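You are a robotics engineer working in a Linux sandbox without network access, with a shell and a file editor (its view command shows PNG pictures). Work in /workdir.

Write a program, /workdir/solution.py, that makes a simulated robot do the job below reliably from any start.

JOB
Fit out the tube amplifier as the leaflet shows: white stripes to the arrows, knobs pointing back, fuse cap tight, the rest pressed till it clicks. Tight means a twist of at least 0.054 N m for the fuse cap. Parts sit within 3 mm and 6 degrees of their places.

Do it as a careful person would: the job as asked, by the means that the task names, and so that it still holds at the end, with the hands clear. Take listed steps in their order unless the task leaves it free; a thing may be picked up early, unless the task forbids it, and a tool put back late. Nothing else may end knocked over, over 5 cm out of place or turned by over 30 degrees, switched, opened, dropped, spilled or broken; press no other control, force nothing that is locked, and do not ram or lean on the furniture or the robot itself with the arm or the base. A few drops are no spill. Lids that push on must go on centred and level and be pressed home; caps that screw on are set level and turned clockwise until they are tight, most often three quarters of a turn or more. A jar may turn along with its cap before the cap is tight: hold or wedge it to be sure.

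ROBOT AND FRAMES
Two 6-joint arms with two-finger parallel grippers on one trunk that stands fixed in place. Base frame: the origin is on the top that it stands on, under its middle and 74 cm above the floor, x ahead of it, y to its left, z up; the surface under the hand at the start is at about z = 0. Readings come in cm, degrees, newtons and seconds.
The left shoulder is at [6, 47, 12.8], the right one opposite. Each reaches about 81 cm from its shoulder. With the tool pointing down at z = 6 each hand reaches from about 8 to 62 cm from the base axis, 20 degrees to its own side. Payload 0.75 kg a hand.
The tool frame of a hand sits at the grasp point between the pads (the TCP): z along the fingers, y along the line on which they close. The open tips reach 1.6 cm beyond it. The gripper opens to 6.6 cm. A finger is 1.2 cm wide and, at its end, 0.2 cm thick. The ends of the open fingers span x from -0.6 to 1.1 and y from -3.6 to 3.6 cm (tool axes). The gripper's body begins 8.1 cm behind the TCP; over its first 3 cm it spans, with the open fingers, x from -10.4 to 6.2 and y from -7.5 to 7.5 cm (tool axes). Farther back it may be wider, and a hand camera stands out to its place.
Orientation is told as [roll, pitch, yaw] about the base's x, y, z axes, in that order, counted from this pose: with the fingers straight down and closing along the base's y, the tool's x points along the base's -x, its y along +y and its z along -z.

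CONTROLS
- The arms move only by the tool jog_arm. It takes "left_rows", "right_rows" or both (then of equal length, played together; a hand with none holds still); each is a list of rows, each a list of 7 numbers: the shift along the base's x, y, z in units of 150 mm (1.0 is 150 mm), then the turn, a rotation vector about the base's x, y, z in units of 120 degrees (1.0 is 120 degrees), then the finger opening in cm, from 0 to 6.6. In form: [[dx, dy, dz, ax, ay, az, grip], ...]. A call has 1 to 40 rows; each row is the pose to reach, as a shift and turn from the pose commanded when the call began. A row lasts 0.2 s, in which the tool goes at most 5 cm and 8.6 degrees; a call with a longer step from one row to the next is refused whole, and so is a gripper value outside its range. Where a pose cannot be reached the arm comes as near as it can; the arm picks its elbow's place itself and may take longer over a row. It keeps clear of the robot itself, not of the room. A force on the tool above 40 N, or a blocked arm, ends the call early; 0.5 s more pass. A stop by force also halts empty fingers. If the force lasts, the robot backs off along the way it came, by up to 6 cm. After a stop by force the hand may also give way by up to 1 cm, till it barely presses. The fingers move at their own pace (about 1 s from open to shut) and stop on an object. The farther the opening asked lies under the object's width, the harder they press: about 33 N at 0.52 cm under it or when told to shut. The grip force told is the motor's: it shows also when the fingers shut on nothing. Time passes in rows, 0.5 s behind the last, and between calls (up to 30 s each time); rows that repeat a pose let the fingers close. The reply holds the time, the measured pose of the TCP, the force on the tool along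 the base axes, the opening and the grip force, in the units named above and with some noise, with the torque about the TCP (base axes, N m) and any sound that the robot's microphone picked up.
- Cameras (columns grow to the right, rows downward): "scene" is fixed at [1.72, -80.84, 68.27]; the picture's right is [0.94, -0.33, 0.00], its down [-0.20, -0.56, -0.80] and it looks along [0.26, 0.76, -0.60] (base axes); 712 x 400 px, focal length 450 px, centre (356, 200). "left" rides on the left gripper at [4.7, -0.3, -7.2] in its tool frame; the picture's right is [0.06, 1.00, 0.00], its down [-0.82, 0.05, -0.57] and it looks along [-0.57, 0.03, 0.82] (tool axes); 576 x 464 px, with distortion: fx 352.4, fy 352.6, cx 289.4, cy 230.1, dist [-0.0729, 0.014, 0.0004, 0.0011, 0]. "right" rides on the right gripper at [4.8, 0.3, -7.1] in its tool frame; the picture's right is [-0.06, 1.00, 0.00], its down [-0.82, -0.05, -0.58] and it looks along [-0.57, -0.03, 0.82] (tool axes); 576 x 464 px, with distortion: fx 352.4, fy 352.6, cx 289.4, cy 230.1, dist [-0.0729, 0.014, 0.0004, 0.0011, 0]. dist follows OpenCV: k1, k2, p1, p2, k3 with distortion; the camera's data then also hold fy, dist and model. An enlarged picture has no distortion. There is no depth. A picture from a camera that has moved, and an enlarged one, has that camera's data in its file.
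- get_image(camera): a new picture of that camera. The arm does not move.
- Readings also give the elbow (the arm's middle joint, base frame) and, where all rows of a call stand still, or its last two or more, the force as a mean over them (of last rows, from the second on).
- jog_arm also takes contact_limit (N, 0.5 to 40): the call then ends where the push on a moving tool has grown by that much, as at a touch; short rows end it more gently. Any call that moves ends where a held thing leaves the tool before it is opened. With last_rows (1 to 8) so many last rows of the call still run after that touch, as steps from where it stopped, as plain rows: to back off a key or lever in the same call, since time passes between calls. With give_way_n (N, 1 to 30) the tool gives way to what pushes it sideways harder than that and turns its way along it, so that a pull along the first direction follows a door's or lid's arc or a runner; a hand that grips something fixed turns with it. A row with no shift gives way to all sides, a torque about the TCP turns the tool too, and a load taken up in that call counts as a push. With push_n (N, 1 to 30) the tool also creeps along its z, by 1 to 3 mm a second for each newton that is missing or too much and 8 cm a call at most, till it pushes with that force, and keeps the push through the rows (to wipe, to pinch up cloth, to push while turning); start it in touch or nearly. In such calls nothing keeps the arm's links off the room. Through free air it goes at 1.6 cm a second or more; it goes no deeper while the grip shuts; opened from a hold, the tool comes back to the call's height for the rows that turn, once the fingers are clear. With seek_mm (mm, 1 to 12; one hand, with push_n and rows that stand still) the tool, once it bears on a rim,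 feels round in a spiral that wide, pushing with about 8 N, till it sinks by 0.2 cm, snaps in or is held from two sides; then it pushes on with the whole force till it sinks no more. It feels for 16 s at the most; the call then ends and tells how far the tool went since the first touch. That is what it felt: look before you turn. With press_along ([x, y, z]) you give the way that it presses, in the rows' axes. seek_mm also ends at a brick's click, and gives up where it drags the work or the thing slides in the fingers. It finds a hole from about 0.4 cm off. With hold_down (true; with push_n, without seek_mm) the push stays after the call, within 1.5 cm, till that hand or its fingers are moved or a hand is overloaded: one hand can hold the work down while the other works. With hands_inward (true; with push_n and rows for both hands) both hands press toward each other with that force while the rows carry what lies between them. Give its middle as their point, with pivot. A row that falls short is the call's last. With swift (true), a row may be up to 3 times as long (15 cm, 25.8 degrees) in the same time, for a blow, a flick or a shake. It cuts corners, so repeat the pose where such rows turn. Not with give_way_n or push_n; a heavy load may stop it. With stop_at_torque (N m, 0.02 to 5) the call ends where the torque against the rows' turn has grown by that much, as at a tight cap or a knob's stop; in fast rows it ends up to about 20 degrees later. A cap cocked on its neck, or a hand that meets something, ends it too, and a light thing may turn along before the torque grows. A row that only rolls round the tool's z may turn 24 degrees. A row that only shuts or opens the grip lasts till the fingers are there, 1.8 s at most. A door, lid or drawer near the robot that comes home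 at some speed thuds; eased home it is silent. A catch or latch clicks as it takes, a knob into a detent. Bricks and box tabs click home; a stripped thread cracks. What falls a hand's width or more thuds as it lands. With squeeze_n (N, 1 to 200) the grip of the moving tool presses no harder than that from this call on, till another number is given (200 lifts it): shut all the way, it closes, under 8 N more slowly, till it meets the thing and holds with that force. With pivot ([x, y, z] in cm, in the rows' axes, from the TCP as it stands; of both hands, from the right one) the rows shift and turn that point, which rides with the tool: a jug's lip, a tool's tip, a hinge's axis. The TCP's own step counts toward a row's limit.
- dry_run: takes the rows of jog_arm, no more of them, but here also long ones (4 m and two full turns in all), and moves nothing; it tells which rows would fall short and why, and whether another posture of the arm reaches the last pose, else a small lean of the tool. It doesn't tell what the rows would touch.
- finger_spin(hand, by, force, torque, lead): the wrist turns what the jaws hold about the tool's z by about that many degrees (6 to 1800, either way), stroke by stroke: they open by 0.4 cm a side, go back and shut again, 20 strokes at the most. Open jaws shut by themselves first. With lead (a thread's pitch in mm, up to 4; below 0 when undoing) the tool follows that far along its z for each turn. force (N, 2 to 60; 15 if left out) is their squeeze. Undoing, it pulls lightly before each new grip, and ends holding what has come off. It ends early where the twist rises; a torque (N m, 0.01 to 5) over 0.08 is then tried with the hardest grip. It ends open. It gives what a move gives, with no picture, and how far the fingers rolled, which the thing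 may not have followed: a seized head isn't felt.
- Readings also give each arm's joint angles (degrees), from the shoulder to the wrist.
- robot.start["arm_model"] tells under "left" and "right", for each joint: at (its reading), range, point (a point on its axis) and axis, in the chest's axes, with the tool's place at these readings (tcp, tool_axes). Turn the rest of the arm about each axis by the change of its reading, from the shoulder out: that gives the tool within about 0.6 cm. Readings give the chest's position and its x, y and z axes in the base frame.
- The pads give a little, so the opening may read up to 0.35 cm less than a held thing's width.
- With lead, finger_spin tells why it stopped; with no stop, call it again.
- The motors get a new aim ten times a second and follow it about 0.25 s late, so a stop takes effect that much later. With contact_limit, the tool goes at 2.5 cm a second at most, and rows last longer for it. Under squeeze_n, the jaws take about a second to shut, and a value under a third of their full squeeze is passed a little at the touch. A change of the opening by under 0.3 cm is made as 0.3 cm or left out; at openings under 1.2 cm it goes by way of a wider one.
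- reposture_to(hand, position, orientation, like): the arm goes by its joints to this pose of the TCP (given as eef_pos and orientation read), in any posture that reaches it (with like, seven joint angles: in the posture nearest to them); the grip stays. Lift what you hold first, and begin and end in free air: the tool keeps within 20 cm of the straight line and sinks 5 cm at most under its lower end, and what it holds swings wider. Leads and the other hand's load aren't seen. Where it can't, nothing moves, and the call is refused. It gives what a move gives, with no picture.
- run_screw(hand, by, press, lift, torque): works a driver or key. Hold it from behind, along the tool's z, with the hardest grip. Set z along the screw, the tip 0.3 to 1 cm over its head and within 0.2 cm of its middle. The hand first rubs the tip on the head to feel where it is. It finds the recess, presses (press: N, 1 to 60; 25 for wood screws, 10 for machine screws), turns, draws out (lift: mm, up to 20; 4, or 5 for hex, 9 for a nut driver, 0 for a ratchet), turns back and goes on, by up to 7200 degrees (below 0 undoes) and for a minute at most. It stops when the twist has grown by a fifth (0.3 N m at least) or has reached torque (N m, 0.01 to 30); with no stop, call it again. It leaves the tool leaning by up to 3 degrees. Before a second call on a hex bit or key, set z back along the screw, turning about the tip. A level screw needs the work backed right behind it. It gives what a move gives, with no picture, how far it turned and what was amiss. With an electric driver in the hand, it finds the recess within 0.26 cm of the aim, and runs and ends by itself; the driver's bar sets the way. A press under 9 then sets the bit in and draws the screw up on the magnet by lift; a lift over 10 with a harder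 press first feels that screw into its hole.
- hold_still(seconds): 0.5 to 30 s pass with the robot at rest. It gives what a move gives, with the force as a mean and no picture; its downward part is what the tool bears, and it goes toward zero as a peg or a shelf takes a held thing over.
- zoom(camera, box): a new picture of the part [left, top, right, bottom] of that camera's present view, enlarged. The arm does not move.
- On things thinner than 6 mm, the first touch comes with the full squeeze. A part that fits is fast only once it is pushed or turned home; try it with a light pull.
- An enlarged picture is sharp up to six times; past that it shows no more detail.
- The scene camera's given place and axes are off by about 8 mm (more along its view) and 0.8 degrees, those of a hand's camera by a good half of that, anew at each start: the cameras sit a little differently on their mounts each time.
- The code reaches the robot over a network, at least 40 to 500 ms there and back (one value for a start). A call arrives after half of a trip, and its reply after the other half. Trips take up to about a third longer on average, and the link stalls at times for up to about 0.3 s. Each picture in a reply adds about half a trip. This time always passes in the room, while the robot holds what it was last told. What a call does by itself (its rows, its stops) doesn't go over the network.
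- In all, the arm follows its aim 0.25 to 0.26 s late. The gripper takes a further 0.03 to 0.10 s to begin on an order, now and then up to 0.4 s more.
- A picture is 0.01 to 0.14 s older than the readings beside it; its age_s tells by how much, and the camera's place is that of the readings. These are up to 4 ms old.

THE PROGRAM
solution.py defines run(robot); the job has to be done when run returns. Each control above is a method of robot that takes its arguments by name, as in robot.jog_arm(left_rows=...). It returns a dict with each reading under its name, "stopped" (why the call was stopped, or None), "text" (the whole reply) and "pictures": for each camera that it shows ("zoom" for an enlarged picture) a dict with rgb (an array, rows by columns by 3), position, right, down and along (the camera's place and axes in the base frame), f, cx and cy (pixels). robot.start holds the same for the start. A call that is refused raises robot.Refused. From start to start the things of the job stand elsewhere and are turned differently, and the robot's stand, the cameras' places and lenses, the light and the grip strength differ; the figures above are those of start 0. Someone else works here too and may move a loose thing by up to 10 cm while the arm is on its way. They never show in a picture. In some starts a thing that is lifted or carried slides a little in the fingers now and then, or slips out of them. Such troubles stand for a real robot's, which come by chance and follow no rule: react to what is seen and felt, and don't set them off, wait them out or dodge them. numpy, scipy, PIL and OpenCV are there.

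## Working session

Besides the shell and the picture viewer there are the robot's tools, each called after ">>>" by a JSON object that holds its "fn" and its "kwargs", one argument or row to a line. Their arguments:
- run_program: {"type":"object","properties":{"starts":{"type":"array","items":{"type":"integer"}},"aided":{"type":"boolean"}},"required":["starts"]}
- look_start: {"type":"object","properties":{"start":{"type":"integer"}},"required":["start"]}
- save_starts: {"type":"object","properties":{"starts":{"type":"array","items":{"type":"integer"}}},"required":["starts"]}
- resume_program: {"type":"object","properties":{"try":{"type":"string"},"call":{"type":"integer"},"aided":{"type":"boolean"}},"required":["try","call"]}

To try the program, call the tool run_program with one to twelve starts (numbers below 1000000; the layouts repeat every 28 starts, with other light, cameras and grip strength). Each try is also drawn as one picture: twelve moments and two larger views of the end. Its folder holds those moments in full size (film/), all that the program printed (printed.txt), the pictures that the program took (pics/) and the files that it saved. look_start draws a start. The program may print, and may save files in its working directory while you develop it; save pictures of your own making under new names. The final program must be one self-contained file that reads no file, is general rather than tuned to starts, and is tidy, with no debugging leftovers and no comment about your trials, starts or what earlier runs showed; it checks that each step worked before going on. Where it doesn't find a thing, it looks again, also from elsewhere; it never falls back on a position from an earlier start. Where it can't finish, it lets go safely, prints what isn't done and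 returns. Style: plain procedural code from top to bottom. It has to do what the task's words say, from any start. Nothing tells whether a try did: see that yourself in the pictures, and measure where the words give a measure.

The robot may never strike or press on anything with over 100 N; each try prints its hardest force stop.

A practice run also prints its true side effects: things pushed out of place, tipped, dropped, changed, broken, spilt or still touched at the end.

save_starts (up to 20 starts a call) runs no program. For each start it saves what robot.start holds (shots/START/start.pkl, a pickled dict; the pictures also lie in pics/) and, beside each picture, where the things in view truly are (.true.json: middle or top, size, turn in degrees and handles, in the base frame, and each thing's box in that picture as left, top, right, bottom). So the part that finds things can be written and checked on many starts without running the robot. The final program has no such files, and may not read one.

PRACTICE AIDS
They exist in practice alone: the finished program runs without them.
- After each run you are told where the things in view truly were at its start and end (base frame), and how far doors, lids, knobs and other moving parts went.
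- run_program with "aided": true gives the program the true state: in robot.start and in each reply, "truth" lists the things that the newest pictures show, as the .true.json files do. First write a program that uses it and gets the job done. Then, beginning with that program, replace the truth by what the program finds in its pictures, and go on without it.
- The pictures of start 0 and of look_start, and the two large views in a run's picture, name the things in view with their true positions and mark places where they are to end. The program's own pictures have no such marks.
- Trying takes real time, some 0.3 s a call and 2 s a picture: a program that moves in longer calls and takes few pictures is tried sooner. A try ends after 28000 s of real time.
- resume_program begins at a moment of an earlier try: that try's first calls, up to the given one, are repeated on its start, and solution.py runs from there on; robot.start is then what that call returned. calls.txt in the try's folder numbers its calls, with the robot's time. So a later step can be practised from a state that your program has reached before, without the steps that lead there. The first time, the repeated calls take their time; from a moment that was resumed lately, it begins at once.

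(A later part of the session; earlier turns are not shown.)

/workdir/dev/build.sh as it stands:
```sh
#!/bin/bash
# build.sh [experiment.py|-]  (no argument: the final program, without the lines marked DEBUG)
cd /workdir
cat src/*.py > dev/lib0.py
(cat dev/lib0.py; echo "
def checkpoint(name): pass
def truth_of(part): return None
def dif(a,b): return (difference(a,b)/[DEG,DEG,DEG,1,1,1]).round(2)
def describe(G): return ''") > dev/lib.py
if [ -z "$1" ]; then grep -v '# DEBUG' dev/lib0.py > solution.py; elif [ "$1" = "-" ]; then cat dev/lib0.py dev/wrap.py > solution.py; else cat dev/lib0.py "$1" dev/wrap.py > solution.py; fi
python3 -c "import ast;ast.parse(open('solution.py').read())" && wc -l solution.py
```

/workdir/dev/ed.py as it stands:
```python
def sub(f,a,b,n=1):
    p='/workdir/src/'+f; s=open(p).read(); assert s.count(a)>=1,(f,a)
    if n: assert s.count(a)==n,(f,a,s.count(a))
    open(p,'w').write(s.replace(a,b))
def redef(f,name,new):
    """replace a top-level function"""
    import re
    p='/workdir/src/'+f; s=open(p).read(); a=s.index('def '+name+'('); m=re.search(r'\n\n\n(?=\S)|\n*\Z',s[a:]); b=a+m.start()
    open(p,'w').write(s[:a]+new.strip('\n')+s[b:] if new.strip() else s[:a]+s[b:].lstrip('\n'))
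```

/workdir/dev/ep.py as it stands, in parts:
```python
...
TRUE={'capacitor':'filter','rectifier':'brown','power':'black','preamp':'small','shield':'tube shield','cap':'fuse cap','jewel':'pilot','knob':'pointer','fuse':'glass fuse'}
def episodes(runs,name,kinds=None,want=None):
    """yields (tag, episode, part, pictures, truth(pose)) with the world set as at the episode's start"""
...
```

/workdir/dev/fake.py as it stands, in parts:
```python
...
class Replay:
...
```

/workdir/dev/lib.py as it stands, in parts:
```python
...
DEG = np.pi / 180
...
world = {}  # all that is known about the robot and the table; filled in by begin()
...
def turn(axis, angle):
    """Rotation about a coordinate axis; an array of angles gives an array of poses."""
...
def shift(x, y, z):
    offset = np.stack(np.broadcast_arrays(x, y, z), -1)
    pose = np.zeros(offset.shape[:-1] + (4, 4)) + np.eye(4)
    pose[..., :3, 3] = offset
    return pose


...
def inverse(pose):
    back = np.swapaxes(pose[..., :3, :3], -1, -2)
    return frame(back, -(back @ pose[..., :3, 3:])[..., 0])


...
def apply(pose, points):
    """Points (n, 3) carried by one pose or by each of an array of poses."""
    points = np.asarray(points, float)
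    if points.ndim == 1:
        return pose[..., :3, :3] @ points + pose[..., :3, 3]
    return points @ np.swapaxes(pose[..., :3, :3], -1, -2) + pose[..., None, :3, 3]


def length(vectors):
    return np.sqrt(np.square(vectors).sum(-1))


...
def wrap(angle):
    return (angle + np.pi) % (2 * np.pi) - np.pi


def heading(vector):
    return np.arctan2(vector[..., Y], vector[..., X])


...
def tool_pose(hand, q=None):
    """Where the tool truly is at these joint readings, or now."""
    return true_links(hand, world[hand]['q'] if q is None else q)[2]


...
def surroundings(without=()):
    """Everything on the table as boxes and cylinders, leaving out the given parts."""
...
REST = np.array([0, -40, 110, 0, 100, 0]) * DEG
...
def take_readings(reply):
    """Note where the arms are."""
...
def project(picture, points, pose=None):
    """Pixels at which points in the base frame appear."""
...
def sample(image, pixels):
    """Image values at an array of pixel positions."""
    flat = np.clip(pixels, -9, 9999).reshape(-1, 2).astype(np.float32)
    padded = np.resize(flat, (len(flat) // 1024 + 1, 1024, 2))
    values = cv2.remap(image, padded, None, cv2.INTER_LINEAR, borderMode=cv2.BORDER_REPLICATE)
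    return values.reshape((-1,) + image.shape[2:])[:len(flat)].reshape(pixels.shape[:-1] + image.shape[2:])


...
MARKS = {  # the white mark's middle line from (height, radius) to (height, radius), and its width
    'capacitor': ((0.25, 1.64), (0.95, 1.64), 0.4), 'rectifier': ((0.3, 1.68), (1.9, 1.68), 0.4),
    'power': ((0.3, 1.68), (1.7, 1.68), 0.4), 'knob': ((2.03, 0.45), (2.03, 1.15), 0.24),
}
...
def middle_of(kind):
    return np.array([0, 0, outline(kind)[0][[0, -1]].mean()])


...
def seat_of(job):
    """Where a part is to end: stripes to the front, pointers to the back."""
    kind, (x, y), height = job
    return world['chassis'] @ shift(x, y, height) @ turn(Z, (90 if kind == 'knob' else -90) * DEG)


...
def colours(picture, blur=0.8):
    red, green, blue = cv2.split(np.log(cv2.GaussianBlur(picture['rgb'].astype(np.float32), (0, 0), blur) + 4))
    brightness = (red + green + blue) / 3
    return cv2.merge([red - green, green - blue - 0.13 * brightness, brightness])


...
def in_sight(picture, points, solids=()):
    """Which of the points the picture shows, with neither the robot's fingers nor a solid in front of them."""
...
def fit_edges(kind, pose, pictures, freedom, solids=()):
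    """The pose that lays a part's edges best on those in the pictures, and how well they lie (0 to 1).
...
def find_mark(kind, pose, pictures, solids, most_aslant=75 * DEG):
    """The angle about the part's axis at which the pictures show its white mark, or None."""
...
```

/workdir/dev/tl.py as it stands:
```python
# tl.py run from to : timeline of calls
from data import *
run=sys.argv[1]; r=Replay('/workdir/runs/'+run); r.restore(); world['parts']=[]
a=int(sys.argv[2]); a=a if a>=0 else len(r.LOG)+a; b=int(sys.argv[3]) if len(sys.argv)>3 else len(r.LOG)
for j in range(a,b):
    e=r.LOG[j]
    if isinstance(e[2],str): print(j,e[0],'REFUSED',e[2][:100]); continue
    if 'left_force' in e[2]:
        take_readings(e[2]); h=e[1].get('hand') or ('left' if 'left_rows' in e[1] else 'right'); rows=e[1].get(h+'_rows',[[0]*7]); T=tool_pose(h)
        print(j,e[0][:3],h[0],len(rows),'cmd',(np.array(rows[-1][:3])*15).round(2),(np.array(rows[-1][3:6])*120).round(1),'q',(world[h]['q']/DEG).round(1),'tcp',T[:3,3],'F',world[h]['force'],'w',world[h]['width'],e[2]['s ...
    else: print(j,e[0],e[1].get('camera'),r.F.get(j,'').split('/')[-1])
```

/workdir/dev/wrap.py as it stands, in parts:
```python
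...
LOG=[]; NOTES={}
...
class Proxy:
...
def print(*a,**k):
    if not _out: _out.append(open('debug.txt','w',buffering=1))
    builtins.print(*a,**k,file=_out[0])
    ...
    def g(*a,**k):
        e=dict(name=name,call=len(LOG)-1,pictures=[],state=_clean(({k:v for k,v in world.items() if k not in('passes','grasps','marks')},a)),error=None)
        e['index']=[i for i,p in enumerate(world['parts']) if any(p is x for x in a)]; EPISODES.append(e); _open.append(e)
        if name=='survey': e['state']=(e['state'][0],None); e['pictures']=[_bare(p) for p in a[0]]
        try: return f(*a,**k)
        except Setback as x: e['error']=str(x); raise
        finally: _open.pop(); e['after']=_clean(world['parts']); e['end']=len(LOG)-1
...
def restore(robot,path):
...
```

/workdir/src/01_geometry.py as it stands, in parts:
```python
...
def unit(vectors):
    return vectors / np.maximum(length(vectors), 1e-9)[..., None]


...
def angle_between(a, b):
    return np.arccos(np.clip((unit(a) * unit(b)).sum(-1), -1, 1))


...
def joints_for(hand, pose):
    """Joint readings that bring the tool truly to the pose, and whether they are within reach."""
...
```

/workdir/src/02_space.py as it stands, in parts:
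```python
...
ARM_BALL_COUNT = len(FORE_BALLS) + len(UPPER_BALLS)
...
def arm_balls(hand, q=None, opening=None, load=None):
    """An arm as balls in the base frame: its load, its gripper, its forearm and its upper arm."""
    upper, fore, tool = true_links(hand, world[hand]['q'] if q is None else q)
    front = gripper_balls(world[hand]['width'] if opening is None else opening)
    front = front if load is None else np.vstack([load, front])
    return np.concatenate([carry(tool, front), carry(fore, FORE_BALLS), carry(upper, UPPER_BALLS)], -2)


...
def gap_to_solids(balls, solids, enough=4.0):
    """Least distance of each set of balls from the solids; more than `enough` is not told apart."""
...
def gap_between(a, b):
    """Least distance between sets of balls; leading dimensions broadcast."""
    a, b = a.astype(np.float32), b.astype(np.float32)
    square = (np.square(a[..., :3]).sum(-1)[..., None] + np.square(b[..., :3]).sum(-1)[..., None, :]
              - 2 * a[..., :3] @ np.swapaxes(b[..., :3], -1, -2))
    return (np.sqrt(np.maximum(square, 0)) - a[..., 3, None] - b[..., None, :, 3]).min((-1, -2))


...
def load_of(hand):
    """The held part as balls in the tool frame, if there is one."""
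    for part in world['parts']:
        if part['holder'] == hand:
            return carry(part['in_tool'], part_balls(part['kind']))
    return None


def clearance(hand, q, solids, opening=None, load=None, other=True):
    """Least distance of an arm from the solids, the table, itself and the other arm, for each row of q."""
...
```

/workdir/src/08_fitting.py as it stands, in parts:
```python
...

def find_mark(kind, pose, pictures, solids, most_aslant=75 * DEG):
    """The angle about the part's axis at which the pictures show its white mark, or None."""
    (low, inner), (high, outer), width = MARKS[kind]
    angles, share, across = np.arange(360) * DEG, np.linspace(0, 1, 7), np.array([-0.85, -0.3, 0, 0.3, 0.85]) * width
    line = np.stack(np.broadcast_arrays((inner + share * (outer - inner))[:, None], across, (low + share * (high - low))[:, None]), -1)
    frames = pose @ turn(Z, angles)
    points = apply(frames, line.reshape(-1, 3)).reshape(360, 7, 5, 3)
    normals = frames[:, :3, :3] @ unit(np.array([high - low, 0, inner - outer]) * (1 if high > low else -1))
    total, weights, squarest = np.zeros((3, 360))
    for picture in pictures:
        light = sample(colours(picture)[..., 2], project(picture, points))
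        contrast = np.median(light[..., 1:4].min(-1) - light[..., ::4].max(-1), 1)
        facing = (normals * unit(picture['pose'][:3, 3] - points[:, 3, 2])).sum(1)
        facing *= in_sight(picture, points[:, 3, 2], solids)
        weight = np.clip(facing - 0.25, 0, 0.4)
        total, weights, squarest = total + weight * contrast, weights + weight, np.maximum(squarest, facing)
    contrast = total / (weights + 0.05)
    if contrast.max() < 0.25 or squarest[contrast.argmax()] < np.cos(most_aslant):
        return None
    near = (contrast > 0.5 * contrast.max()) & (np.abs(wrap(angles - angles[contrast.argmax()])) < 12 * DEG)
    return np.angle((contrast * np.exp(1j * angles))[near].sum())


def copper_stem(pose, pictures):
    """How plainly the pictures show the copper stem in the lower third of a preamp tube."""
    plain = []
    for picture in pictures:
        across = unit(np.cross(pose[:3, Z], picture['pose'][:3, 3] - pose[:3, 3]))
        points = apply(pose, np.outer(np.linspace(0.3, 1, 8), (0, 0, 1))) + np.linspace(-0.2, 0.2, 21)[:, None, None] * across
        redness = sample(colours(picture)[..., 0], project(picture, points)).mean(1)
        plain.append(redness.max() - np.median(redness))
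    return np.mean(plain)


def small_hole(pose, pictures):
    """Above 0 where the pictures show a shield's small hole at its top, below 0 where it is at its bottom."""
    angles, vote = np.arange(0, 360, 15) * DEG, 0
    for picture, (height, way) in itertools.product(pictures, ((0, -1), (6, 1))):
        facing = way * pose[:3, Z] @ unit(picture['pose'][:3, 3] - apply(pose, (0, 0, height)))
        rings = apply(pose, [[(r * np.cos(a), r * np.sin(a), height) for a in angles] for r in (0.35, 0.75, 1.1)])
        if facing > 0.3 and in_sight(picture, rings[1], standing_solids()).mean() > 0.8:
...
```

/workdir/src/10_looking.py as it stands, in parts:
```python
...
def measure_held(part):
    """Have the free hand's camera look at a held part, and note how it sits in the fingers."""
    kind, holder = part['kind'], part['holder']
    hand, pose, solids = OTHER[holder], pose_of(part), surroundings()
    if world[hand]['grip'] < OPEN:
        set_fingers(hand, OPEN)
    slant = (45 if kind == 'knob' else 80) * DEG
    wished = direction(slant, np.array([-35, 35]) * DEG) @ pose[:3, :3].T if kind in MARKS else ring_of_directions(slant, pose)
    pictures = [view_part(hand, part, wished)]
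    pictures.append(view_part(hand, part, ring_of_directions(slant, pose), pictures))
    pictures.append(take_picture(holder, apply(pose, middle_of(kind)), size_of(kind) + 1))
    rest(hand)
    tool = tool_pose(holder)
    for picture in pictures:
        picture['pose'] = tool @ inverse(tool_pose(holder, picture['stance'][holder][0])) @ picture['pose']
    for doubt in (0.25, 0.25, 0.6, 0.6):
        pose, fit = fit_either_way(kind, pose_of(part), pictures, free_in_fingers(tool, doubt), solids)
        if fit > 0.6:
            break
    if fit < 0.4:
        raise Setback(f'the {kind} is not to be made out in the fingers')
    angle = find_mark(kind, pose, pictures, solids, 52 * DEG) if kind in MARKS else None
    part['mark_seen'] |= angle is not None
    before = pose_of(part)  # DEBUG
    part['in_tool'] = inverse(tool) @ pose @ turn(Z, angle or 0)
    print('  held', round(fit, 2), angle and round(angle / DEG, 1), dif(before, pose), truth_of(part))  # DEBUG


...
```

View /workdir/view/a.png

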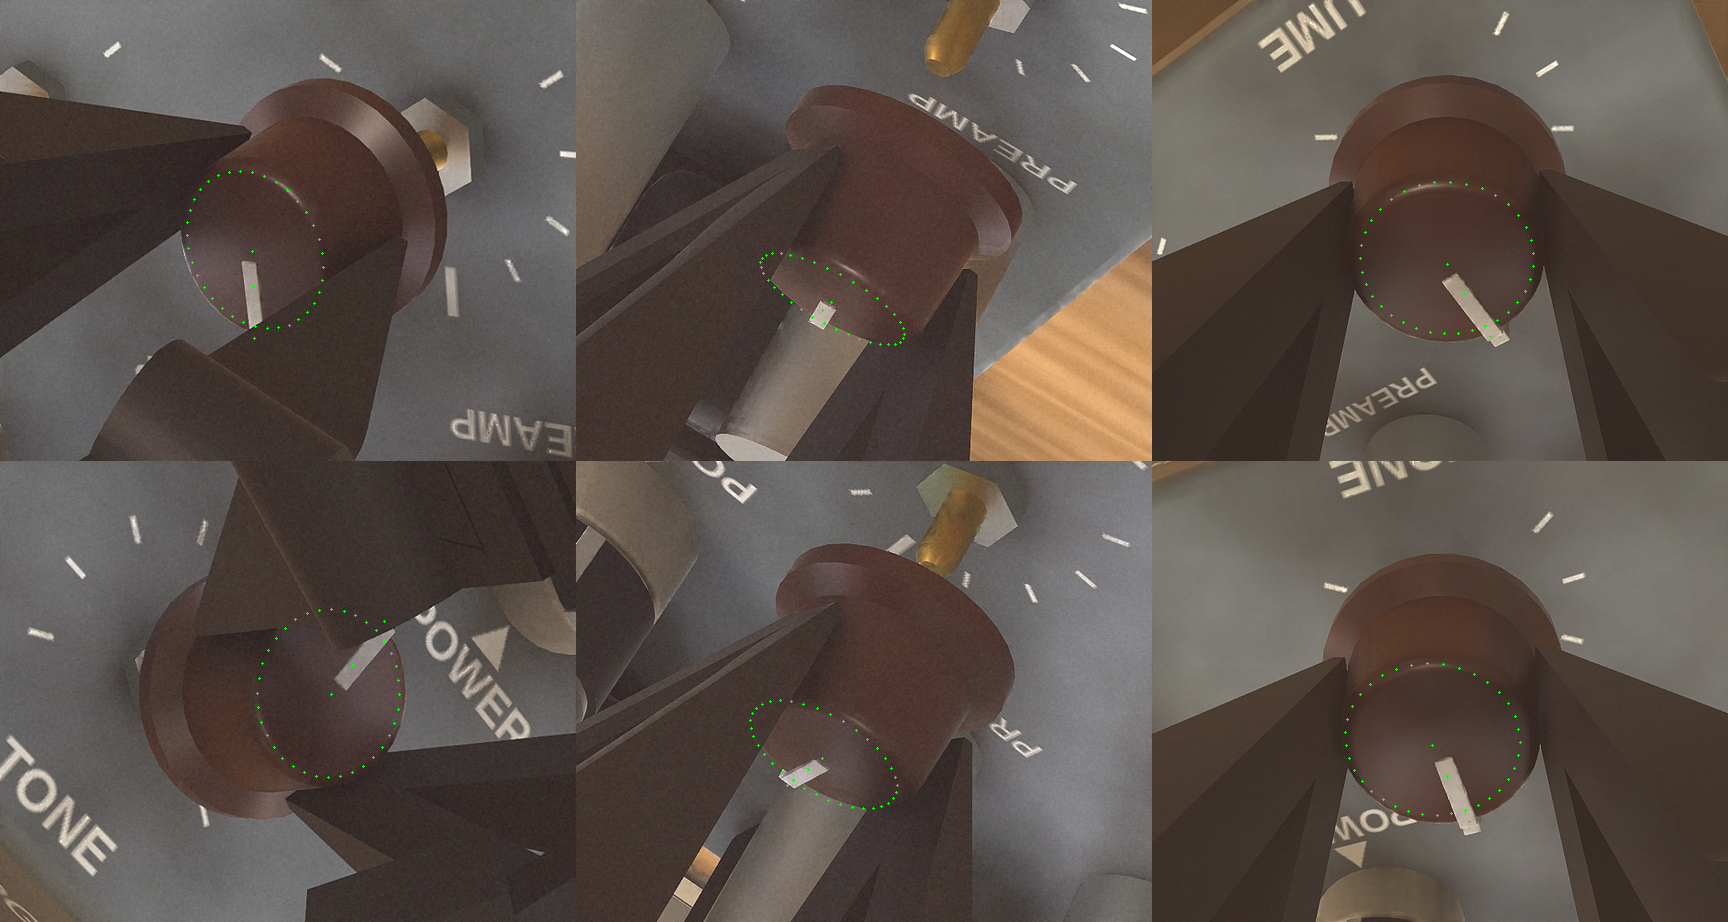

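```bash
cd /workdir/dev; cat > t62.py <<'E'
from ep import *
import lib
def chassis_yaw(r): return [t for x in r.LOG if isinstance(x[2],dict) for t in x[2].get('truth') or [] if 'chassis' in t['name']][0]['yaw']
def true_angle(e,kind,pose):
    """true mark angle from its seat direction, if upright"""
    r=world['robot']; ch=[t for x in r.LOG if isinstance(x[2],dict) for t in x[2].get('truth') or [] if 'chassis' in t['name']][0]
    M=world['chassis']@shift(-.1,.3,0)@inverse(shift(*ch['centre'][:2],0)@turn(Z,ch['yaw']*DEG)); mid=apply(pose,middle_of(kind))
    c=[t for x in r.LOG[e['call']+1:e['end']+1] if isinstance(x[2],dict) for t in x[2].get('truth') or [] if t['name'].startswith(TRUE[kind])]
    if not c: return None
    t=min(c,key=lambda t:length(apply(M,t['centre'])-mid))
    return None if t['tilt']>3 else wrap((t['yaw']-ch['yaw'])*DEG)
def cases(runs,kinds,name='measure_held'):
    for tag,e,part,P,truth in episodes(runs,name,kinds,lambda e:not e['error']):
        kind=part['kind']; after=e['after'][e['index'][0]]
        if name=='measure_held':
            h=part['holder']; tool=tool_pose(h); pose=tool@after['in_tool']
            for p in P: p['pose']=tool@inverse(tool_pose(h,p['stance'][h][0]))@p['pose']
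        else: pose=after['pose']
        if pose[2,2]<.99: continue
        a=true_angle(e,kind,pose)
        if a is None: continue
        seat=seat_of((kind,(0,0),0))
        yield tag,kind,pose,P,surroundings([part]),lambda pose,a=a,seat=seat: wrap(heading(pose[:3,0])-heading(seat[:3,0])-a)/DEG
if __name__=='__main__':
    out=[]
    for tag,kind,pose,P,solids,err in cases('040* 041*',list(MARKS)):
        out.append((kind,err(pose),tag))
    for k in MARKS:
        v=np.array([o[1] for o in out if o[0]==k]); print(k,len(v),np.sort(v).round(1))
E
OMP_NUM_THREADS=1 python3 t62.py
```

```text
capacitor 25 [-97.2 -83.8 -83.4 -81.2 -80.3  -1.7  -1.5  -1.2  -0.6  -0.3  -0.3   0.3   0.4   0.5   0.5   0.8   1.1   1.2   1.3   1.4   1.6   1.9   2.    2.1   2.3]
rectifier 24 [-81.  -80.7 -79.8  -1.7  -1.5  -1.3  -1.2  -1.   -1.   -0.9  -0.7  -0.7  -0.5  -0.5  -0.3  -0.2  -0.2  -0.2   0.5   0.8   1.1   2.4   2.9  80.8]
power 66 [-160.7 -156.8  -81.8  -81.8  -81.6  -80.6  -80.2  -79.8  -60.   -56.3  -56.2   -4.3   -3.1   -2.4   -2.2   -2.2   -1.9   -1.8   -1.8   -1.4   -1.4   -1.2   -1.2   -1.2   -1.    -0.7   -0.7
   -0.6   -0.6   -0.5   -0.5   -0.5   -0.3   -0.1   -0.     0.1    0.1    0.1    0.2    0.2    0.2    0.3    0.3    0.4    0.6    0.7    0.7    0.7    0.8    0.8    0.8    1.     1.1    1.1
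    1.3    1.4    1.4    1.4    1.6    2.1    2.1    2.2    3.9   97.8  101.9  103.1]
knob 21 [-6.  -5.6 -4.3 -3.5 -3.3 -2.8 -2.3 -1.9 -1.4 -0.7 -0.7 -0.6 -0.2 -0.1  0.1  1.1  1.7  2.2  2.8  3.   4.3]
```

```bash
cd /workdir/dev; cat > t63.py <<'E'
from t62 import *
def pointer_slant(pose, pictures, solids, show=False):
    along, across = np.linspace(0.3, 0.95, 14), np.arange(-0.3, 0.305, 0.01)
    points = apply(pose, np.stack(np.broadcast_arrays(along[:, None], across, 2.03), -1))
    res=[]
    for picture in pictures:
        light = sample(colours(picture)[..., 2], project(picture, points))
        low, high = np.percentile(light, (25, 88))
        white = np.clip(3 * (light - low) / max(high - low, 0.1) - 1, 0, 1)
        middles = white @ across / (white.sum(1) + 1e-9)
        line = np.polyfit(along, middles, 1)
        sight = picture['pose'][:3, 3] - points[7, 30]
        res.append((line[0]/DEG, np.abs(middles - np.polyval(line, along)).max(), white.sum(1).min()*.01, white.sum(1).max()*.01, unit(sight)@pose[:3,2], in_sight(picture, points[:, 30], solids).mean(),high-low))
    return np.array(res)
for name in ('measure_held','measure_standing','measure_resting'):
  for tag,kind,pose,P,solids,err in cases('041*',['knob'],name):
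    R=pointer_slant(pose,P,solids)
    print(name[8:12],tag,f'{err(pose):5.1f}',' | '.join(f'{err(pose)+r[0]:5.1f} res{r[1]:.3f} w{r[2]:.2f}-{r[3]:.2f} f{r[4]:.1f} s{r[5]:.1f} c{r[6]:.1f}' for r in R))
E
OMP_NUM_THREADS=1 python3 t63.py
```

```text
held 041/109:1387  -2.8  -1.3 res0.004 w0.25-0.28 f0.8 s0.8 c0.9 |   8.3 res0.074 w0.18-0.39 f0.1 s1.0 c0.4 |  -0.9 res0.020 w0.26-0.29 f0.6 s1.0 c0.9
held 041/109:1446  -3.5  -0.2 res0.004 w0.26-0.28 f0.8 s1.0 c1.2 |  -1.5 res0.027 w0.20-0.32 f0.3 s1.0 c1.0 |  -2.6 res0.011 w0.31-0.35 f0.4 s1.0 c0.7
held 041/85:1250  -1.9   1.2 res0.005 w0.24-0.26 f0.6 s1.0 c0.7 |   7.9 res0.181 w0.00-0.48 f-0.0 s1.0 c0.2 |   0.6 res0.003 w0.23-0.25 f0.8 s1.0 c0.8
held 041/85:1304  -0.1  -0.1 res0.004 w0.23-0.25 f0.8 s1.0 c0.8 | -26.4 res0.156 w0.05-0.54 f0.1 s1.0 c0.3 |  -0.1 res0.002 w0.23-0.24 f1.0 s1.0 c0.9
held 041/85:1326   0.1   0.3 res0.003 w0.24-0.25 f0.8 s1.0 c0.8 |  -3.9 res0.041 w0.20-0.37 f0.3 s1.0 c0.5 |   0.7 res0.003 w0.23-0.24 f1.0 s1.0 c0.9
held 041/89:1147  -4.3   6.5 res0.076 w0.00-0.43 f0.6 s0.5 c0.9 |  -5.9 res0.012 w0.23-0.33 f0.3 s1.0 c0.6 |  -0.4 res0.004 w0.23-0.25 f0.9 s1.0 c0.8
held 041/89:1206  -0.6  -0.6 res0.007 w0.21-0.23 f0.8 s1.0 c0.7 |  -0.9 res0.014 w0.22-0.47 f0.8 s1.0 c0.9 |   0.1 res0.008 w0.22-0.24 f0.8 s1.0 c0.8
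held 041/91:1051  -0.7   0.6 res0.008 w0.23-0.25 f0.7 s1.0 c0.7 |  -1.5 res0.044 w0.22-0.33 f0.5 s1.0 c0.6 |   0.8 res0.005 w0.23-0.25 f0.9 s1.0 c0.8
held 041/91:1111  -3.3   4.1 res0.059 w0.00-0.44 f0.6 s0.6 c0.9 |  -3.0 res0.012 w0.23-0.28 f0.3 s1.0 c0.8 |   0.1 res0.004 w0.21-0.24 f0.9 s1.0 c0.8
held 041/94:1078  -5.6  -1.2 res0.031 w0.13-0.23 f0.8 s0.7 c0.8 |   0.5 res0.002 w0.23-0.25 f0.3 s1.0 c0.7 |   0.3 res0.003 w0.21-0.23 f0.8 s1.0 c0.8
held 041/94:1144   4.3  -2.0 res0.018 w0.16-0.25 f0.8 s0.9 c0.8 |  -2.3 res0.007 w0.21-0.33 f0.5 s1.0 c0.8 |   0.2 res0.004 w0.22-0.24 f0.8 s1.0 c0.9
held 041/97:1206  -0.2   1.6 res0.003 w0.24-0.27 f0.6 s1.0 c0.8 |   5.6 res0.025 w0.12-0.32 f0.3 s1.0 c0.7 |   1.9 res0.008 w0.21-0.24 f0.8 s1.0 c0.5
held 041/97:1284   2.8  -0.6 res0.003 w0.26-0.28 f0.6 s1.0 c0.7 |   0.9 res0.014 w0.26-0.31 f0.3 s1.0 c0.6 |   0.6 res0.003 w0.23-0.24 f1.0 s1.0 c1.0
held 041/99:1051   2.2  -0.3 res0.005 w0.23-0.25 f0.6 s1.0 c0.7 |  22.8 res0.270 w0.00-0.59 f-0.1 s1.0 c0.1 |   0.5 res0.003 w0.23-0.25 f0.9 s1.0 c0.9
held 041/99:1106  -6.0  -2.1 res0.015 w0.00-0.25 f0.8 s0.6 c0.8 |  -0.7 res0.009 w0.21-0.24 f0.3 s1.0 c0.6 |  -1.2 res0.003 w0.22-0.24 f0.9 s1.0 c0.9
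stan 041/109:1412  -2.0  -9.8 res0.031 w0.19-0.26 f0.6 s1.0 c1.1 |  -0.2 res0.002 w0.24-0.25 f0.6 s1.0 c1.1
stan 041/109:1468  -3.6  -0.6 res0.007 w0.22-0.25 f0.6 s1.0 c1.0 |   0.1 res0.002 w0.23-0.24 f0.6 s1.0 c1.2
stan 041/85:1278  -3.1   2.8 res0.007 w0.22-0.27 f0.6 s1.0 c0.6 |  -0.3 res0.004 w0.24-0.26 f0.6 s1.0 c1.1
stan 041/85:1334   0.1  -0.8 res0.007 w0.25-0.27 f0.6 s1.0 c1.0 |   0.7 res0.002 w0.24-0.25 f0.7 s1.0 c1.1
stan 041/85:1361   2.3   1.5 res0.003 w0.24-0.27 f0.6 s1.0 c1.0 |   0.1 res0.002 w0.23-0.24 f0.6 s1.0 c1.0
stan 041/89:1175  -2.0   0.4 res0.009 w0.23-0.26 f0.6 s1.0 c1.0 |   0.1 res0.008 w0.23-0.49 f0.6 s1.0 c1.1
stan 041/89:1233   0.6  -0.5 res0.004 w0.23-0.25 f0.6 s1.0 c1.0 |  -0.1 res0.013 w0.23-0.29 f0.6 s1.0 c1.2
stan 041/91:1084  -2.2   0.8 res0.004 w0.24-0.25 f0.6 s1.0 c1.0 |   1.1 res0.032 w0.23-0.38 f0.6 s1.0 c1.1
stan 041/91:1133   1.0  -0.3 res0.004 w0.24-0.25 f0.6 s1.0 c1.1 |   0.5 res0.023 w0.24-0.30 f0.6 s1.0 c1.1
stan 041/94:1109  -2.5   0.3 res0.006 w0.22-0.24 f0.6 s1.0 c1.0 |   0.5 res0.009 w0.23-0.45 f0.6 s1.0 c1.2
stan 041/94:1169   0.4  -0.9 res0.006 w0.25-0.27 f0.6 s1.0 c1.0 |   0.9 res0.006 w0.23-0.27 f0.6 s1.0 c1.2
stan 041/97:1231  -3.6   5.5 res0.014 w0.21-0.29 f0.6 s1.0 c0.5 |   0.3 res0.006 w0.24-0.26 f0.6 s1.0 c1.1
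stan 041/99:1077  -1.1   1.0 res0.008 w0.24-0.27 f0.6 s1.0 c1.0 |  -1.1 res0.001 w0.24-0.44 f0.6 s1.0 c1.1
stan 041/99:1133   0.0  -1.1 res0.007 w0.23-0.26 f0.6 s1.0 c1.0 |   0.3 res0.022 w0.25-0.31 f0.6 s1.0 c1.1
rest 041/109:1360   3.9   1.2 res0.004 w0.26-0.29 f0.9 s1.0 c1.0 |   0.6 res0.004 w0.24-0.27 f0.8 s1.0 c0.9
rest 041/109:1419   0.5   0.7 res0.003 w0.25-0.26 f0.8 s1.0 c0.9 |   1.5 res0.004 w0.24-0.25 f0.8 s1.0 c0.6
rest 041/85:1228   0.0   1.1 res0.002 w0.25-0.26 f0.8 s1.0 c1.1 |  -0.0 res0.012 w0.24-0.35 f0.6 s1.0 c0.9
rest 041/85:1286  -0.2  -0.3 res0.004 w0.23-0.25 f0.8 s1.0 c0.7 |  -1.3 res0.003 w0.24-0.25 f0.7 s1.0 c0.8
rest 041/89:1125   2.1  -0.1 res0.003 w0.23-0.25 f0.8 s1.0 c0.9 |  -0.6 res0.011 w0.24-0.28 f0.8 s1.0 c1.1
rest 041/89:1183  -1.3  -0.4 res0.004 w0.24-0.25 f0.8 s1.0 c1.2 |  -0.7 res0.003 w0.24-0.25 f0.8 s1.0 c1.0
rest 041/91:1031  -1.6  -1.0 res0.002 w0.24-0.26 f0.9 s1.0 c1.0 |  -4.6 res0.011 w0.22-0.28 f0.8 s1.0 c0.7
rest 041/91:1092   1.7  -0.7 res0.003 w0.23-0.24 f0.9 s1.0 c0.8 |  -0.4 res0.005 w0.24-0.25 f0.7 s1.0 c1.2
rest 041/94:1054   0.4  -0.1 res0.005 w0.23-0.25 f0.8 s1.0 c0.9 |  -0.3 res0.002 w0.23-0.24 f0.6 s1.0 c1.1
rest 041/94:1116   0.2  -0.1 res0.001 w0.23-0.24 f0.9 s1.0 c0.9 |  -0.7 res0.019 w0.23-0.28 f0.7 s1.0 c0.9
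rest 041/97:1186   0.8   0.7 res0.003 w0.24-0.25 f0.9 s1.0 c1.2 |  -0.1 res0.008 w0.24-0.29 f0.7 s1.0 c1.2
rest 041/97:1238  -0.2   0.3 res0.006 w0.24-0.26 f0.9 s1.0 c1.0 |   0.2 res0.002 w0.24-0.24 f0.8 s1.0 c1.2
rest 041/99:1023   0.0  -0.3 res0.002 w0.24-0.25 f0.8 s1.0 c1.1 |  -0.5 res0.003 w0.24-0.25 f0.6 s1.0 c1.0
rest 041/99:1085   0.3  -0.3 res0.004 w0.25-0.27 f0.8 s1.0 c1.2 |  -0.3 res0.005 w0.23-0.25 f0.7 s1.0 c1.0
```

```bash
cd /workdir/dev; cat > t64.py <<'E'
from t62 import *
out=[]
for tag,kind,pose,P,solids,err in cases('040* 041*',['capacitor','rectifier','power']):
    if abs(err(pose))>20: continue
    each=[]; Q=[]
    for p in P:
        own,f=fit_edges(kind,pose,[p],np.diag([.5*DEG,.5*DEG,0,.05,.05,.02]),solids)
        q=dict(p,pose=pose@inverse(own)@p['pose']); Q.append(q)
        a=find_mark(kind,pose,[p],solids); b=find_mark(kind,own,[p],solids)
        view=heading(apply(inverse(pose),p['pose'][:3,3]))/DEG
        each.append(f"v{view:4.0f} {'--' if a is None else round(err(pose)+a/DEG,1)} {'--' if b is None else round(err(pose)+b/DEG,1)}")
    b=find_mark(kind,pose,Q,solids,52*DEG); b=0 if b is None else b/DEG
    out.append((err(pose),err(pose)+b))
    if abs(out[-1][0])>1.9 or abs(out[-1][1])>1.9: print(tag,kind,np.round(out[-1],1),' | '.join(each))
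out=np.array(out); print(len(out),np.sqrt((out**2).mean(0)),out.mean(0),np.abs(out).max(0))
E
OMP_NUM_THREADS=1 python3 t64.py
```

```text
040/70:336 power [-4.3 -0.8] v -27 -4.3 -0.8 | v-117 -- -- | v-166 -- --
040/70:542 power [-3.1 -3.1] v -60 -3.6 -0.6 | v-122 -- -- | v -92 -- --
040/72:500 power [-2.2  1.4] v -39 -2.1 1.4 | v-114 -- -- | v -87 -- --
040/75:130 capacitor [1.4 1.9] v -25 1.8 1.9 | v-115 -- -- | v 114 -- --
040/75:174 capacitor [2.1 2.1] v  62 0.6 0.5 | v 122 -- -- | v-108 -- --
040/75:195 capacitor [1.9 1.9] v  61 -- -- | v 122 -- -- | v-106 -- --
040/75:282 rectifier [2.9 2.9] v -59 -- -- | v-118 -- -- | v 103 -- --
040/75:515 power [3.9 3.9] v -58 -0.6 -0.1 | v-118 -- -- | v-108 -- --
041/109:502 power [2.1 2.1] v -46 2.0 2.6 | v-121 -- -- | v-129 -- --
041/85:128 capacitor [2.3 1.8] v -32 2.4 1.8 | v-138 -- -- | v -10 -- --
041/85:406 power [2.2 2.2] v -60 0.2 1.2 | v-121 -- -- | v  67 -- --
041/85:610 power [-2.4 -2.4] v -60 -0.3 0.7 | v-120 -- -- | v  66 -- --
041/89:372 power [2.1 2.1] v  60 0.1 -1.0 | v 121 -- -- | v -76 -- --
041/93:203 rectifier [2.4 2.4] v -44 0.9 0.0 | v-119 -- -- | v  94 -- --
041/97:425 power [-2.2 -2.2] v -56 -- -- | v-117 -- -- | v  68 -- --
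041/99:134 capacitor [2.  1.5] v -29 2.0 1.5 | v-134 -- -- | v   7 -- --
92 [1.38 1.22] [0.04 0.48] [4.28 3.88]
```

```bash
cd /workdir/dev; cat > t64.py <<'E'
from t62 import *
out=[]
for tag,kind,pose,P,solids,err in cases('038* 039* 040* 041*',['capacitor','rectifier','power']):
    if abs(err(pose))>20: pose=pose@turn(Z,-err(pose)*DEG)
    for p in P:
        view=heading(apply(inverse(pose),p['pose'][:3,3]))/DEG
        own,f=fit_edges(kind,pose,[p],np.diag([.5*DEG,.5*DEG,0,.05,.05,.02]),solids)
        a=find_mark(kind,pose,[p],solids,80*DEG); b=find_mark(kind,own,[p],solids,80*DEG)
        spot=apply(pose,(1.68,0,1)); face=angle_between(pose[:3,0],p['pose'][:3,3]-spot)/DEG
        out.append((face,np.nan if a is None else err(pose)+a/DEG,np.nan if b is None else err(pose)+b/DEG))
out=np.array(out)
for lo,hi in((0,30),(30,45),(45,55),(55,62),(62,68),(68,75),(75,180)):
    o=out[(out[:,0]>=lo)&(out[:,0]<hi)]; print(lo,hi,len(o))
    for k in(1,2): v=o[:,k][~np.isnan(o[:,k])]; print('   ',len(v),np.sqrt((v[abs(v)<15]**2).mean()).round(2),np.sort(v[abs(v)>2]).round(1))
E
OMP_NUM_THREADS=1 python3 t64.py 2>&1 | grep -v -i warn
```

```text
  for k in(1,2): v=o[:,k][~np.isnan(o[:,k])]; print('   ',len(v),np.sqrt((v[abs(v)<15]**2).mean()).round(2),np.sort(v[abs(v)>2]).round(1))
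  ret = ret.dtype.type(ret / rcount)
0 30 12
    12 1.22 [-2.8]
    12 1.07 [2.4]
30 45 67
    67 1.34 [-4.3 -3.6 -3.5 -2.8 -2.2 -2.1  2.4]
    67 1.01 [-2.5 -2.2  2.2]
45 55 24
    23 1.69 [-5.1 -3.   2.   2.6]
    23 1.25 [2.1 2.2 2.5 2.6]
55 62 7
    6 1.92 [-3.4  3. ]
    6 1.24 [2.1]
62 68 17
    10 1.97 [-3.1 -2.1  3.   3.4]
    12 2.5 [-3.7 -3.1  4.6  4.8]
68 75 15
    11 2.69 [-3.6  2.2  3.7  3.9  5.1]
    11 1.39 [3.8]
75 180 278
    1 7.24 [-7.2]
    0 nan []
```

```bash
cd /workdir/dev; python3 - <<'E'
from ed import *
redef('08_fitting.py','find_mark','''
def find_mark(kind, pose, pictures, solids, most_aslant=75 * DEG):
    """The angle about the part's axis at which the pictures show its white mark, or None."""
    (low, inner), (high, outer), width = MARKS[kind]
    angles, share, across = np.arange(360) * DEG, np.linspace(0, 1, 7), np.array([-0.85, -0.3, 0, 0.3, 0.85]) * width
    line = np.stack(np.broadcast_arrays((inner + share * (outer - inner))[:, None], across, (low + share * (high - low))[:, None]), -1)
    total, weights, squarest = np.zeros((3, 360))
    for picture in pictures:
        frames = fit_edges(kind, pose, [picture], np.diag([0.5 * DEG] * 3 + [0.05] * 3), solids)[0] @ turn(Z, angles)
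        points = apply(frames, line.reshape(-1, 3)).reshape(360, 7, 5, 3)
        normals = frames[:, :3, :3] @ unit(np.array([high - low, 0, inner - outer]) * (1 if high > low else -1))
        light = sample(colours(picture)[..., 2], project(picture, points))
        contrast = np.median(light[..., 1:4].min(-1) - light[..., ::4].max(-1), 1)
        facing = (normals * unit(picture['pose'][:3, 3] - points[:, 3, 2])).sum(1)
        facing *= in_sight(picture, points[:, 3, 2], solids)
        weight = np.clip(facing - 0.25, 0, 0.4)
        total, weights, squarest = total + weight * contrast, weights + weight, np.maximum(squarest, facing)
    contrast = total / (weights + 0.05)
    if contrast.max() < 0.25 or squarest[contrast.argmax()] < np.cos(most_aslant):
        return None
    near = (contrast > 0.5 * contrast.max()) & (np.abs(wrap(angles - angles[contrast.argmax()])) < 12 * DEG)
    angle = np.angle((contrast * np.exp(1j * angles))[near].sum())
    return angle + (pointer_slant(pose @ turn(Z, angle), pictures) if kind == 'knob' else 0)


def pointer_slant(pose, pictures):
    """How much further a knob is turned than a pose has it, told by the way in which its white bar runs."""
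    along, across = np.linspace(0.3, 0.95, 14), np.linspace(-0.3, 0.3, 61)
    points = apply(pose, np.stack(np.broadcast_arrays(along[:, None], across, MARKS['knob'][0][0]), -1))
    slants, trust = [0.0], [20.0]
    for picture in pictures:
        light = sample(colours(picture)[..., 2], project(picture, points))
        dark, bright = np.percentile(light, (25, 88))
        white = np.clip(3 * (light - dark) / max(bright - dark, 0.1) - 1, 0, 1)
        middles = white @ across / (white.sum(1) + 1e-9)
        line = np.polyfit(along, middles, 1)
        if white.mean(1).min() > 0.25:
            facing = unit(picture['pose'][:3, 3] - pose[:3, 3]) @ pose[:3, Z]
            slants.append(line[0])
            trust.append(facing / (np.abs(middles - np.polyval(line, along)).max() + 0.003))
    return np.average(slants, weights=np.square(trust))
''')
sub('10_looking.py','solids, 52 * DEG)','solids, 60 * DEG)')
E
./build.sh -; cat > t64.py <<'E'
from t62 import *
out={}
for name in ('measure_held','measure_standing'):
  for tag,kind,pose,P,solids,err in cases('040* 041*',list(MARKS),name):
    if abs(err(pose))>20: continue
    a=find_mark(kind,pose,P,solids,60*DEG)
    out.setdefault((name,kind),[]).append(np.nan if a is None else err(pose)+a/DEG)
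for k,v in out.items(): v=np.array(v); print(k,len(v),np.isnan(v).sum(),np.sqrt(np.nanmean(v**2)).round(2),np.sort(v[abs(v)>1.8]).round(1))
E
cat > t59.py <<'E'
from data import *
for run in ('041_start92','041_start93'):
    r=Replay('/workdir/runs/'+run); r.restore(); h='left'; q=world[h]['q']
    print(run,(q/DEG).round(),tool_pose(h)[:3,3],(world['right']['q']/DEG).round(),world[h]['width'])
    solids=surroundings()
    balls=arm_balls(h,q[None]); front,_,behind=np.split(balls, [-2 - ARM_BALL_COUNT, 2 - ARM_BALL_COUNT], axis=1)
    print('clear',clearance(h,np.array([q,REST]),solids),'self',gap_between(front,behind)-1,'solids',[(s['pose'][:3,3].round(),g.round(1)) for s in solids if (g:=gap_to_solids(balls[:,:-5],[s])[0])<3],'other',gap_between(balls,arm_balls('right',load=load_of('right'))))
    for d in(2,5,10):
        for P in (shift(0,0,d)@tool_pose(h),tool_pose(h)@shift(0,0,-d)):
            qq,ok=joints_for(h,P); print(d,(qq/DEG).round(),ok,clearance(h,qq,solids).round(2))
E
OMP_NUM_THREADS=1 python3 t64.py & OMP_NUM_THREADS=1 python3 t59.py; wait
```

```text
2392 solution.py
041_start92 [  1. -40. 110.  -0. 100.   1.] [21.58 47.09 29.81] [  0. -40. 109.  -0. 101.   0.] 6.58
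clear [3.86 4.  ] self [4.11] solids [] other [78.4]
2 [  1. -39. 106.  -0. 103.   1.] True 3.65
2 [  1. -39. 106.  -0. 104.   1.] True 3.62
5 [  1. -36.  98.  -0. 109.   1.] False 2.95
5 [  1. -37.  99.  -0. 109.   1.] False 2.88
10 [  1. -31.  84.  -0. 117.   0.] False 1.7
10 [  2. -33.  85.  -1. 118.   1.] False 1.6
041_start93 [-133.   41.   57.   57.   94. -137.] [-16.15  -1.34  16.07] [ 83.   6. 100.   2.  71. 131.] 6.55
clear [2.11 4.  ] self [2.11] solids [] other [21.15]
2 [-133.   40.   55.   58.   96. -135.] True 2.05
2 [-134.   41.   54.   57.   97. -136.] True 1.84
5 [-133.   40.   50.   58.   99. -130.] True 1.97
5 [-137.   43.   48.   58.  102. -134.] True 1.45
10 [-132.   42.   36.   61.  105. -120.] True 1.93
10 [-141.   49.   32.   60.  111. -127.] False 0.86
('measure_held', 'capacitor') 20 2 0.95 []
('measure_held', 'rectifier') 20 1 0.64 []
('measure_held', 'power') 52 18 1.06 [-1.8  2.6]
('measure_held', 'knob') 21 0 0.69 []
('measure_standing', 'knob') 18 0 0.74 []
('measure_standing', 'capacitor') 1 1 nan []/workdir/dev/t64.py:8: RuntimeWarning: Mean of empty slice
  for k,v in out.items(): v=np.array(v); print(k,len(v),np.isnan(v).sum(),np.sqrt(np.nanmean(v**2)).round(2),np.sort(v[abs(v)>1.8]).round(1))
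```

```bash
cd /workdir/dev; python3 tl.py 041_start93 808 826 | cut -c1-190; cat > t59.py <<'E'
from data import *
r=Replay('/workdir/runs/041_start93'); r.restore(); world['parts']=[p for p in world['parts'] if p['job']]
take_readings(r.LOG[819][2]); h='right'; q=world[h]['q']
balls=arm_balls(h,q[None])
print('solids',[(s['pose'][:3,3].round(),g.round(1)) for s in surroundings() if (g:=gap_to_solids(balls,[s])[0])<3],'other',gap_between(balls,arm_balls('left')))
print(balls[0,-27:].round(1)); print(world['leaflet'].round(2)); print(r.LOG[819][2]['text'])
for i,e in enumerate(r.LOG):
    if isinstance(e[2],dict):
        for t in e[2].get('truth') or []:
            if 'leaflet' in t['name'] and (t['centre'],t['yaw'])!=globals().get('last'): last=(t['centre'],t['yaw']); print(i,last)
E
OMP_NUM_THREADS=1 python3 t59.py; ls ../runs/041_start93/film
```

```text
808 zoom right 874_zoom.png
809 jog r 20 cmd [  0.37 -17.39   3.65] [-64.9 -42.6  50.7] q [ 61.3   0.6 122.8  -9.5 106.9 -10.3] tcp [ 16.63 -35.19  14.17] F [-0.1 -0.7 -2.3] w 6.55  
810 jog r 10 cmd [-9.72  6.71 -3.71] [ 4.  18.  31.9] q [ 88.2   9.  118.7  -1.3 101.8 -24.1] tcp [  7.6  -28.61  10.47] F [-0.3 -3.   0.2] w 6.55  
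811 jog r 20 cmd [-5.9 13.7 -0.2] [ 35.4 -69.7  47.7] q [128.1  30.1 109.8 -58.5 103.3  20. ] tcp [  1.29 -14.13  10.31] F [ 2.2 -1.9  1.6] w 6.55  
812 zoom right 878_zoom.png
813 jog r 10 cmd [  4.39 -13.    -0.98] [  3.3   3.  -33.2] q [121.9  24.1 122.3 -32.  107.4  39.2] tcp [  5.57 -26.73   9.37] F [-2.   2.  -2.2] w 6.55  
814 jog r 12 cmd [9.59 9.61 6.34] [ 44.9  10.1 -18.2] q [ 96.8   7.7 109.3 -37.7  94.6  47.4] tcp [ 14.99 -18.1   15.12] F [-0.3 -0.5 -1.1] w 6.55  
815 jog r 9 cmd [ 5.09 -5.76  7.22] [  4.6   8.1 -24.8] q [ 79.1  -0.9 101.2 -28.6 106.9  44.8] tcp [ 19.98 -23.5   22.32] F [-0.9 -0.7 -1.7] w 6.55  
816 jog r 21 cmd [ 31.98 -15.39  -6.07] [ 37.2 -17.1 -97.4] q [13.5 23.5 70.8 -6.9 88.5 85. ] tcp [ 50.97 -38.99  15.91] F [-3.8 -1.3 -1. ] w 6.55  
817 jog r 19 cmd [ 12.67 -16.    -3.44] [ 45.1 -11.4 -78.3] q [-16.7  35.3  65.1  33.2  63.2 125. ] tcp [ 63.45 -54.2   11.7 ] F [-3.3  0.6 -0.6] w 6.55  
818 zoom right 884_zoom.png
819 jog r 15 cmd [-0.07 11.01 -4.1 ] [-57.8  11.2  28.4] q [  5.5  42.7  57.9 -23.8  73.7 134.6] tcp [ 62.4  -49.71   7.23] F [ 3.4 -0.3 -0.4] w 6.55 stopped in row 13 (right hand): the forc
820 jog l 8 cmd [0. 0. 0.] [0. 0. 0.] q [  0.7 -39.9 109.8   0.1 100.    0. ] tcp [22.64 46.71 30.3 ] F [0.5 0.4 1.2] w 6.55  
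821 jog r 8 cmd [0. 0. 0.] [0. 0. 0.] q [  5.5  42.6  58.2 -23.9  73.6 134.5] tcp [ 62.32 -49.71   7.15] F [ 3.2  0.6 -0.7] w 6.55  
822 jog r 25 cmd [-40.42   2.27  21.7 ] [ -9.7  23.7 120.3] q [  0.1 -40.3 110.1  -0.2  99.9  -0. ] tcp [ 22.02 -47.62  29.93] F [0.8 0.6 1.5] w 6.55  
823 jog l 16 cmd [ 3.83 -6.54 -1.93] [-22.   29.5  66.1] q [  3.3 -22.9 105.9 -22.9 106.1 -69.8] tcp [26.38 40.16 28.67] F [-1.4  0.  -0.6] w 6.55  
824 get_image left 890_left.png
825 jog l 10 cmd [19.52 -6.26  0.35] [-0.9 -1.2 10. ] q [ -5.8  12.4  67.  -24.7 100.6 -89.1] tcp [46.04 34.24 28.64] F [-3.3  1.2 -1.7] w 6.55  
solids [(array([  6., -47.,   8.]), np.float64(-4.5))] other [79.16]
[[ 66.6 -47.5  14.4   0.9]
 [ 56.1 -43.1  13.8   1.9]
 [ 57.8 -44.   14.5   1.9]
 [ 59.5 -44.9  15.1   1.9]
 [ 61.2 -45.8  15.8   1.9]
 [ 62.8 -46.6  16.4   1.9]
 [ 64.5 -47.5  17.1   1.9]
 [ 66.2 -48.4  17.7   1.9]
 [ 64.  -42.2  13.3   1.3]
 [ 62.8 -43.5  14.6   1.3]
 [ 55.6 -51.7  19.7   2.9]
 [ 56.9 -52.4  20.2   2.9]
 [ 58.1 -48.5  19.9   2. ]
 [ 60.8 -44.5  18.5   3.3]
 [ 60.3 -42.9  22.1   3. ]
 [ 59.7 -41.5  25.2   4.2]
 [ 55.8 -41.9  26.    4. ]
 [ 51.9 -42.3  26.8   3.7]
 [ 47.  -42.8  27.7   3.7]
 [ 42.1 -43.3  28.7   4. ]
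 [ 36.3 -43.9  29.8   5. ]
 [ 30.4 -44.5  30.9   5.5]
 [  9.3 -46.7  16.5   4. ]
 [ 13.3 -46.2  20.9   4. ]
 [ 17.3 -45.8  25.4   4. ]
 [ 21.4 -45.4  29.8   4. ]
 [ 25.4 -44.9  34.2   4. ]]
[[ 1.    0.06  0.   40.83]
 [-0.06  1.    0.   -3.5 ]
 [ 0.    0.    1.    0.  ]
 [ 0.    0.    0.    1.  ]]
time_s: 2245.3
left_eef_pos: [23.01, 47.26, 30.31]
left_orientation: [0.1, -10.1, 0.7]
left_force: [-0.1, 1.2, -0.1]
left_mean force: [-0.49, 0.35, 0.25]
left_ft_torque: [0.02, 0.01, -0.02]
left_width: 6.55
left_grip_force: 0.0
left_joint angles: [-0.8, -39.9, 0.0, 109.8, -0.1, 100.1, -0.2]
left_elbow: [-8.7, 46.79, 39.6]
right_eef_pos: [62.97, -49.31, 7.06]
right_orientation: [20.0, -13.3, -125.8]
right_force: [3.4, -0.3, -0.4]
right_mean force: [-42.06, -10.16, 0.5]
right_ft_torque: [-0.05, 0.03, -0.06]
right_width: 6.55
right_grip_force: 0.0
right_joint angles: [5.5, 42.6, 0.0, 58.0, -23.9, 73.6, 134.5]
right_elbow: [30.6, -44.61, 30.78]
right joints allow a turn about the tool's z of: [40.0, -310.0]
chest position: [0.01, 0.0, 12.8]
chest axes: [[1.0, 0.0001, 0.0], [-0.0001, 1.0, 0.0], [0.0, 0.0, 1.0]]
stops so far: 1, the hardest at 43 N
stopped in row 13 (right hand): the force on the tool passed its limit at 43 N (the readings are from after the stop); the commanded pose is now the measured one
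0 ([50.8, -3.1, 13.3], -94.0)
589 ([51.0, -3.1, 13.3], -93.0)
590 ([51.1, -3.1, 13.3], -93.0)
591 ([51.2, -3.1, 13.3], -93.0)
00_0s.png
01_63s.png
02_119s.png
03_197s.png
04_359s.png
05_557s.png
06_900s.png
07_1115s.png
08_1372s.png
09_1694s.png
10_2090s.png
11_2453s.png
```

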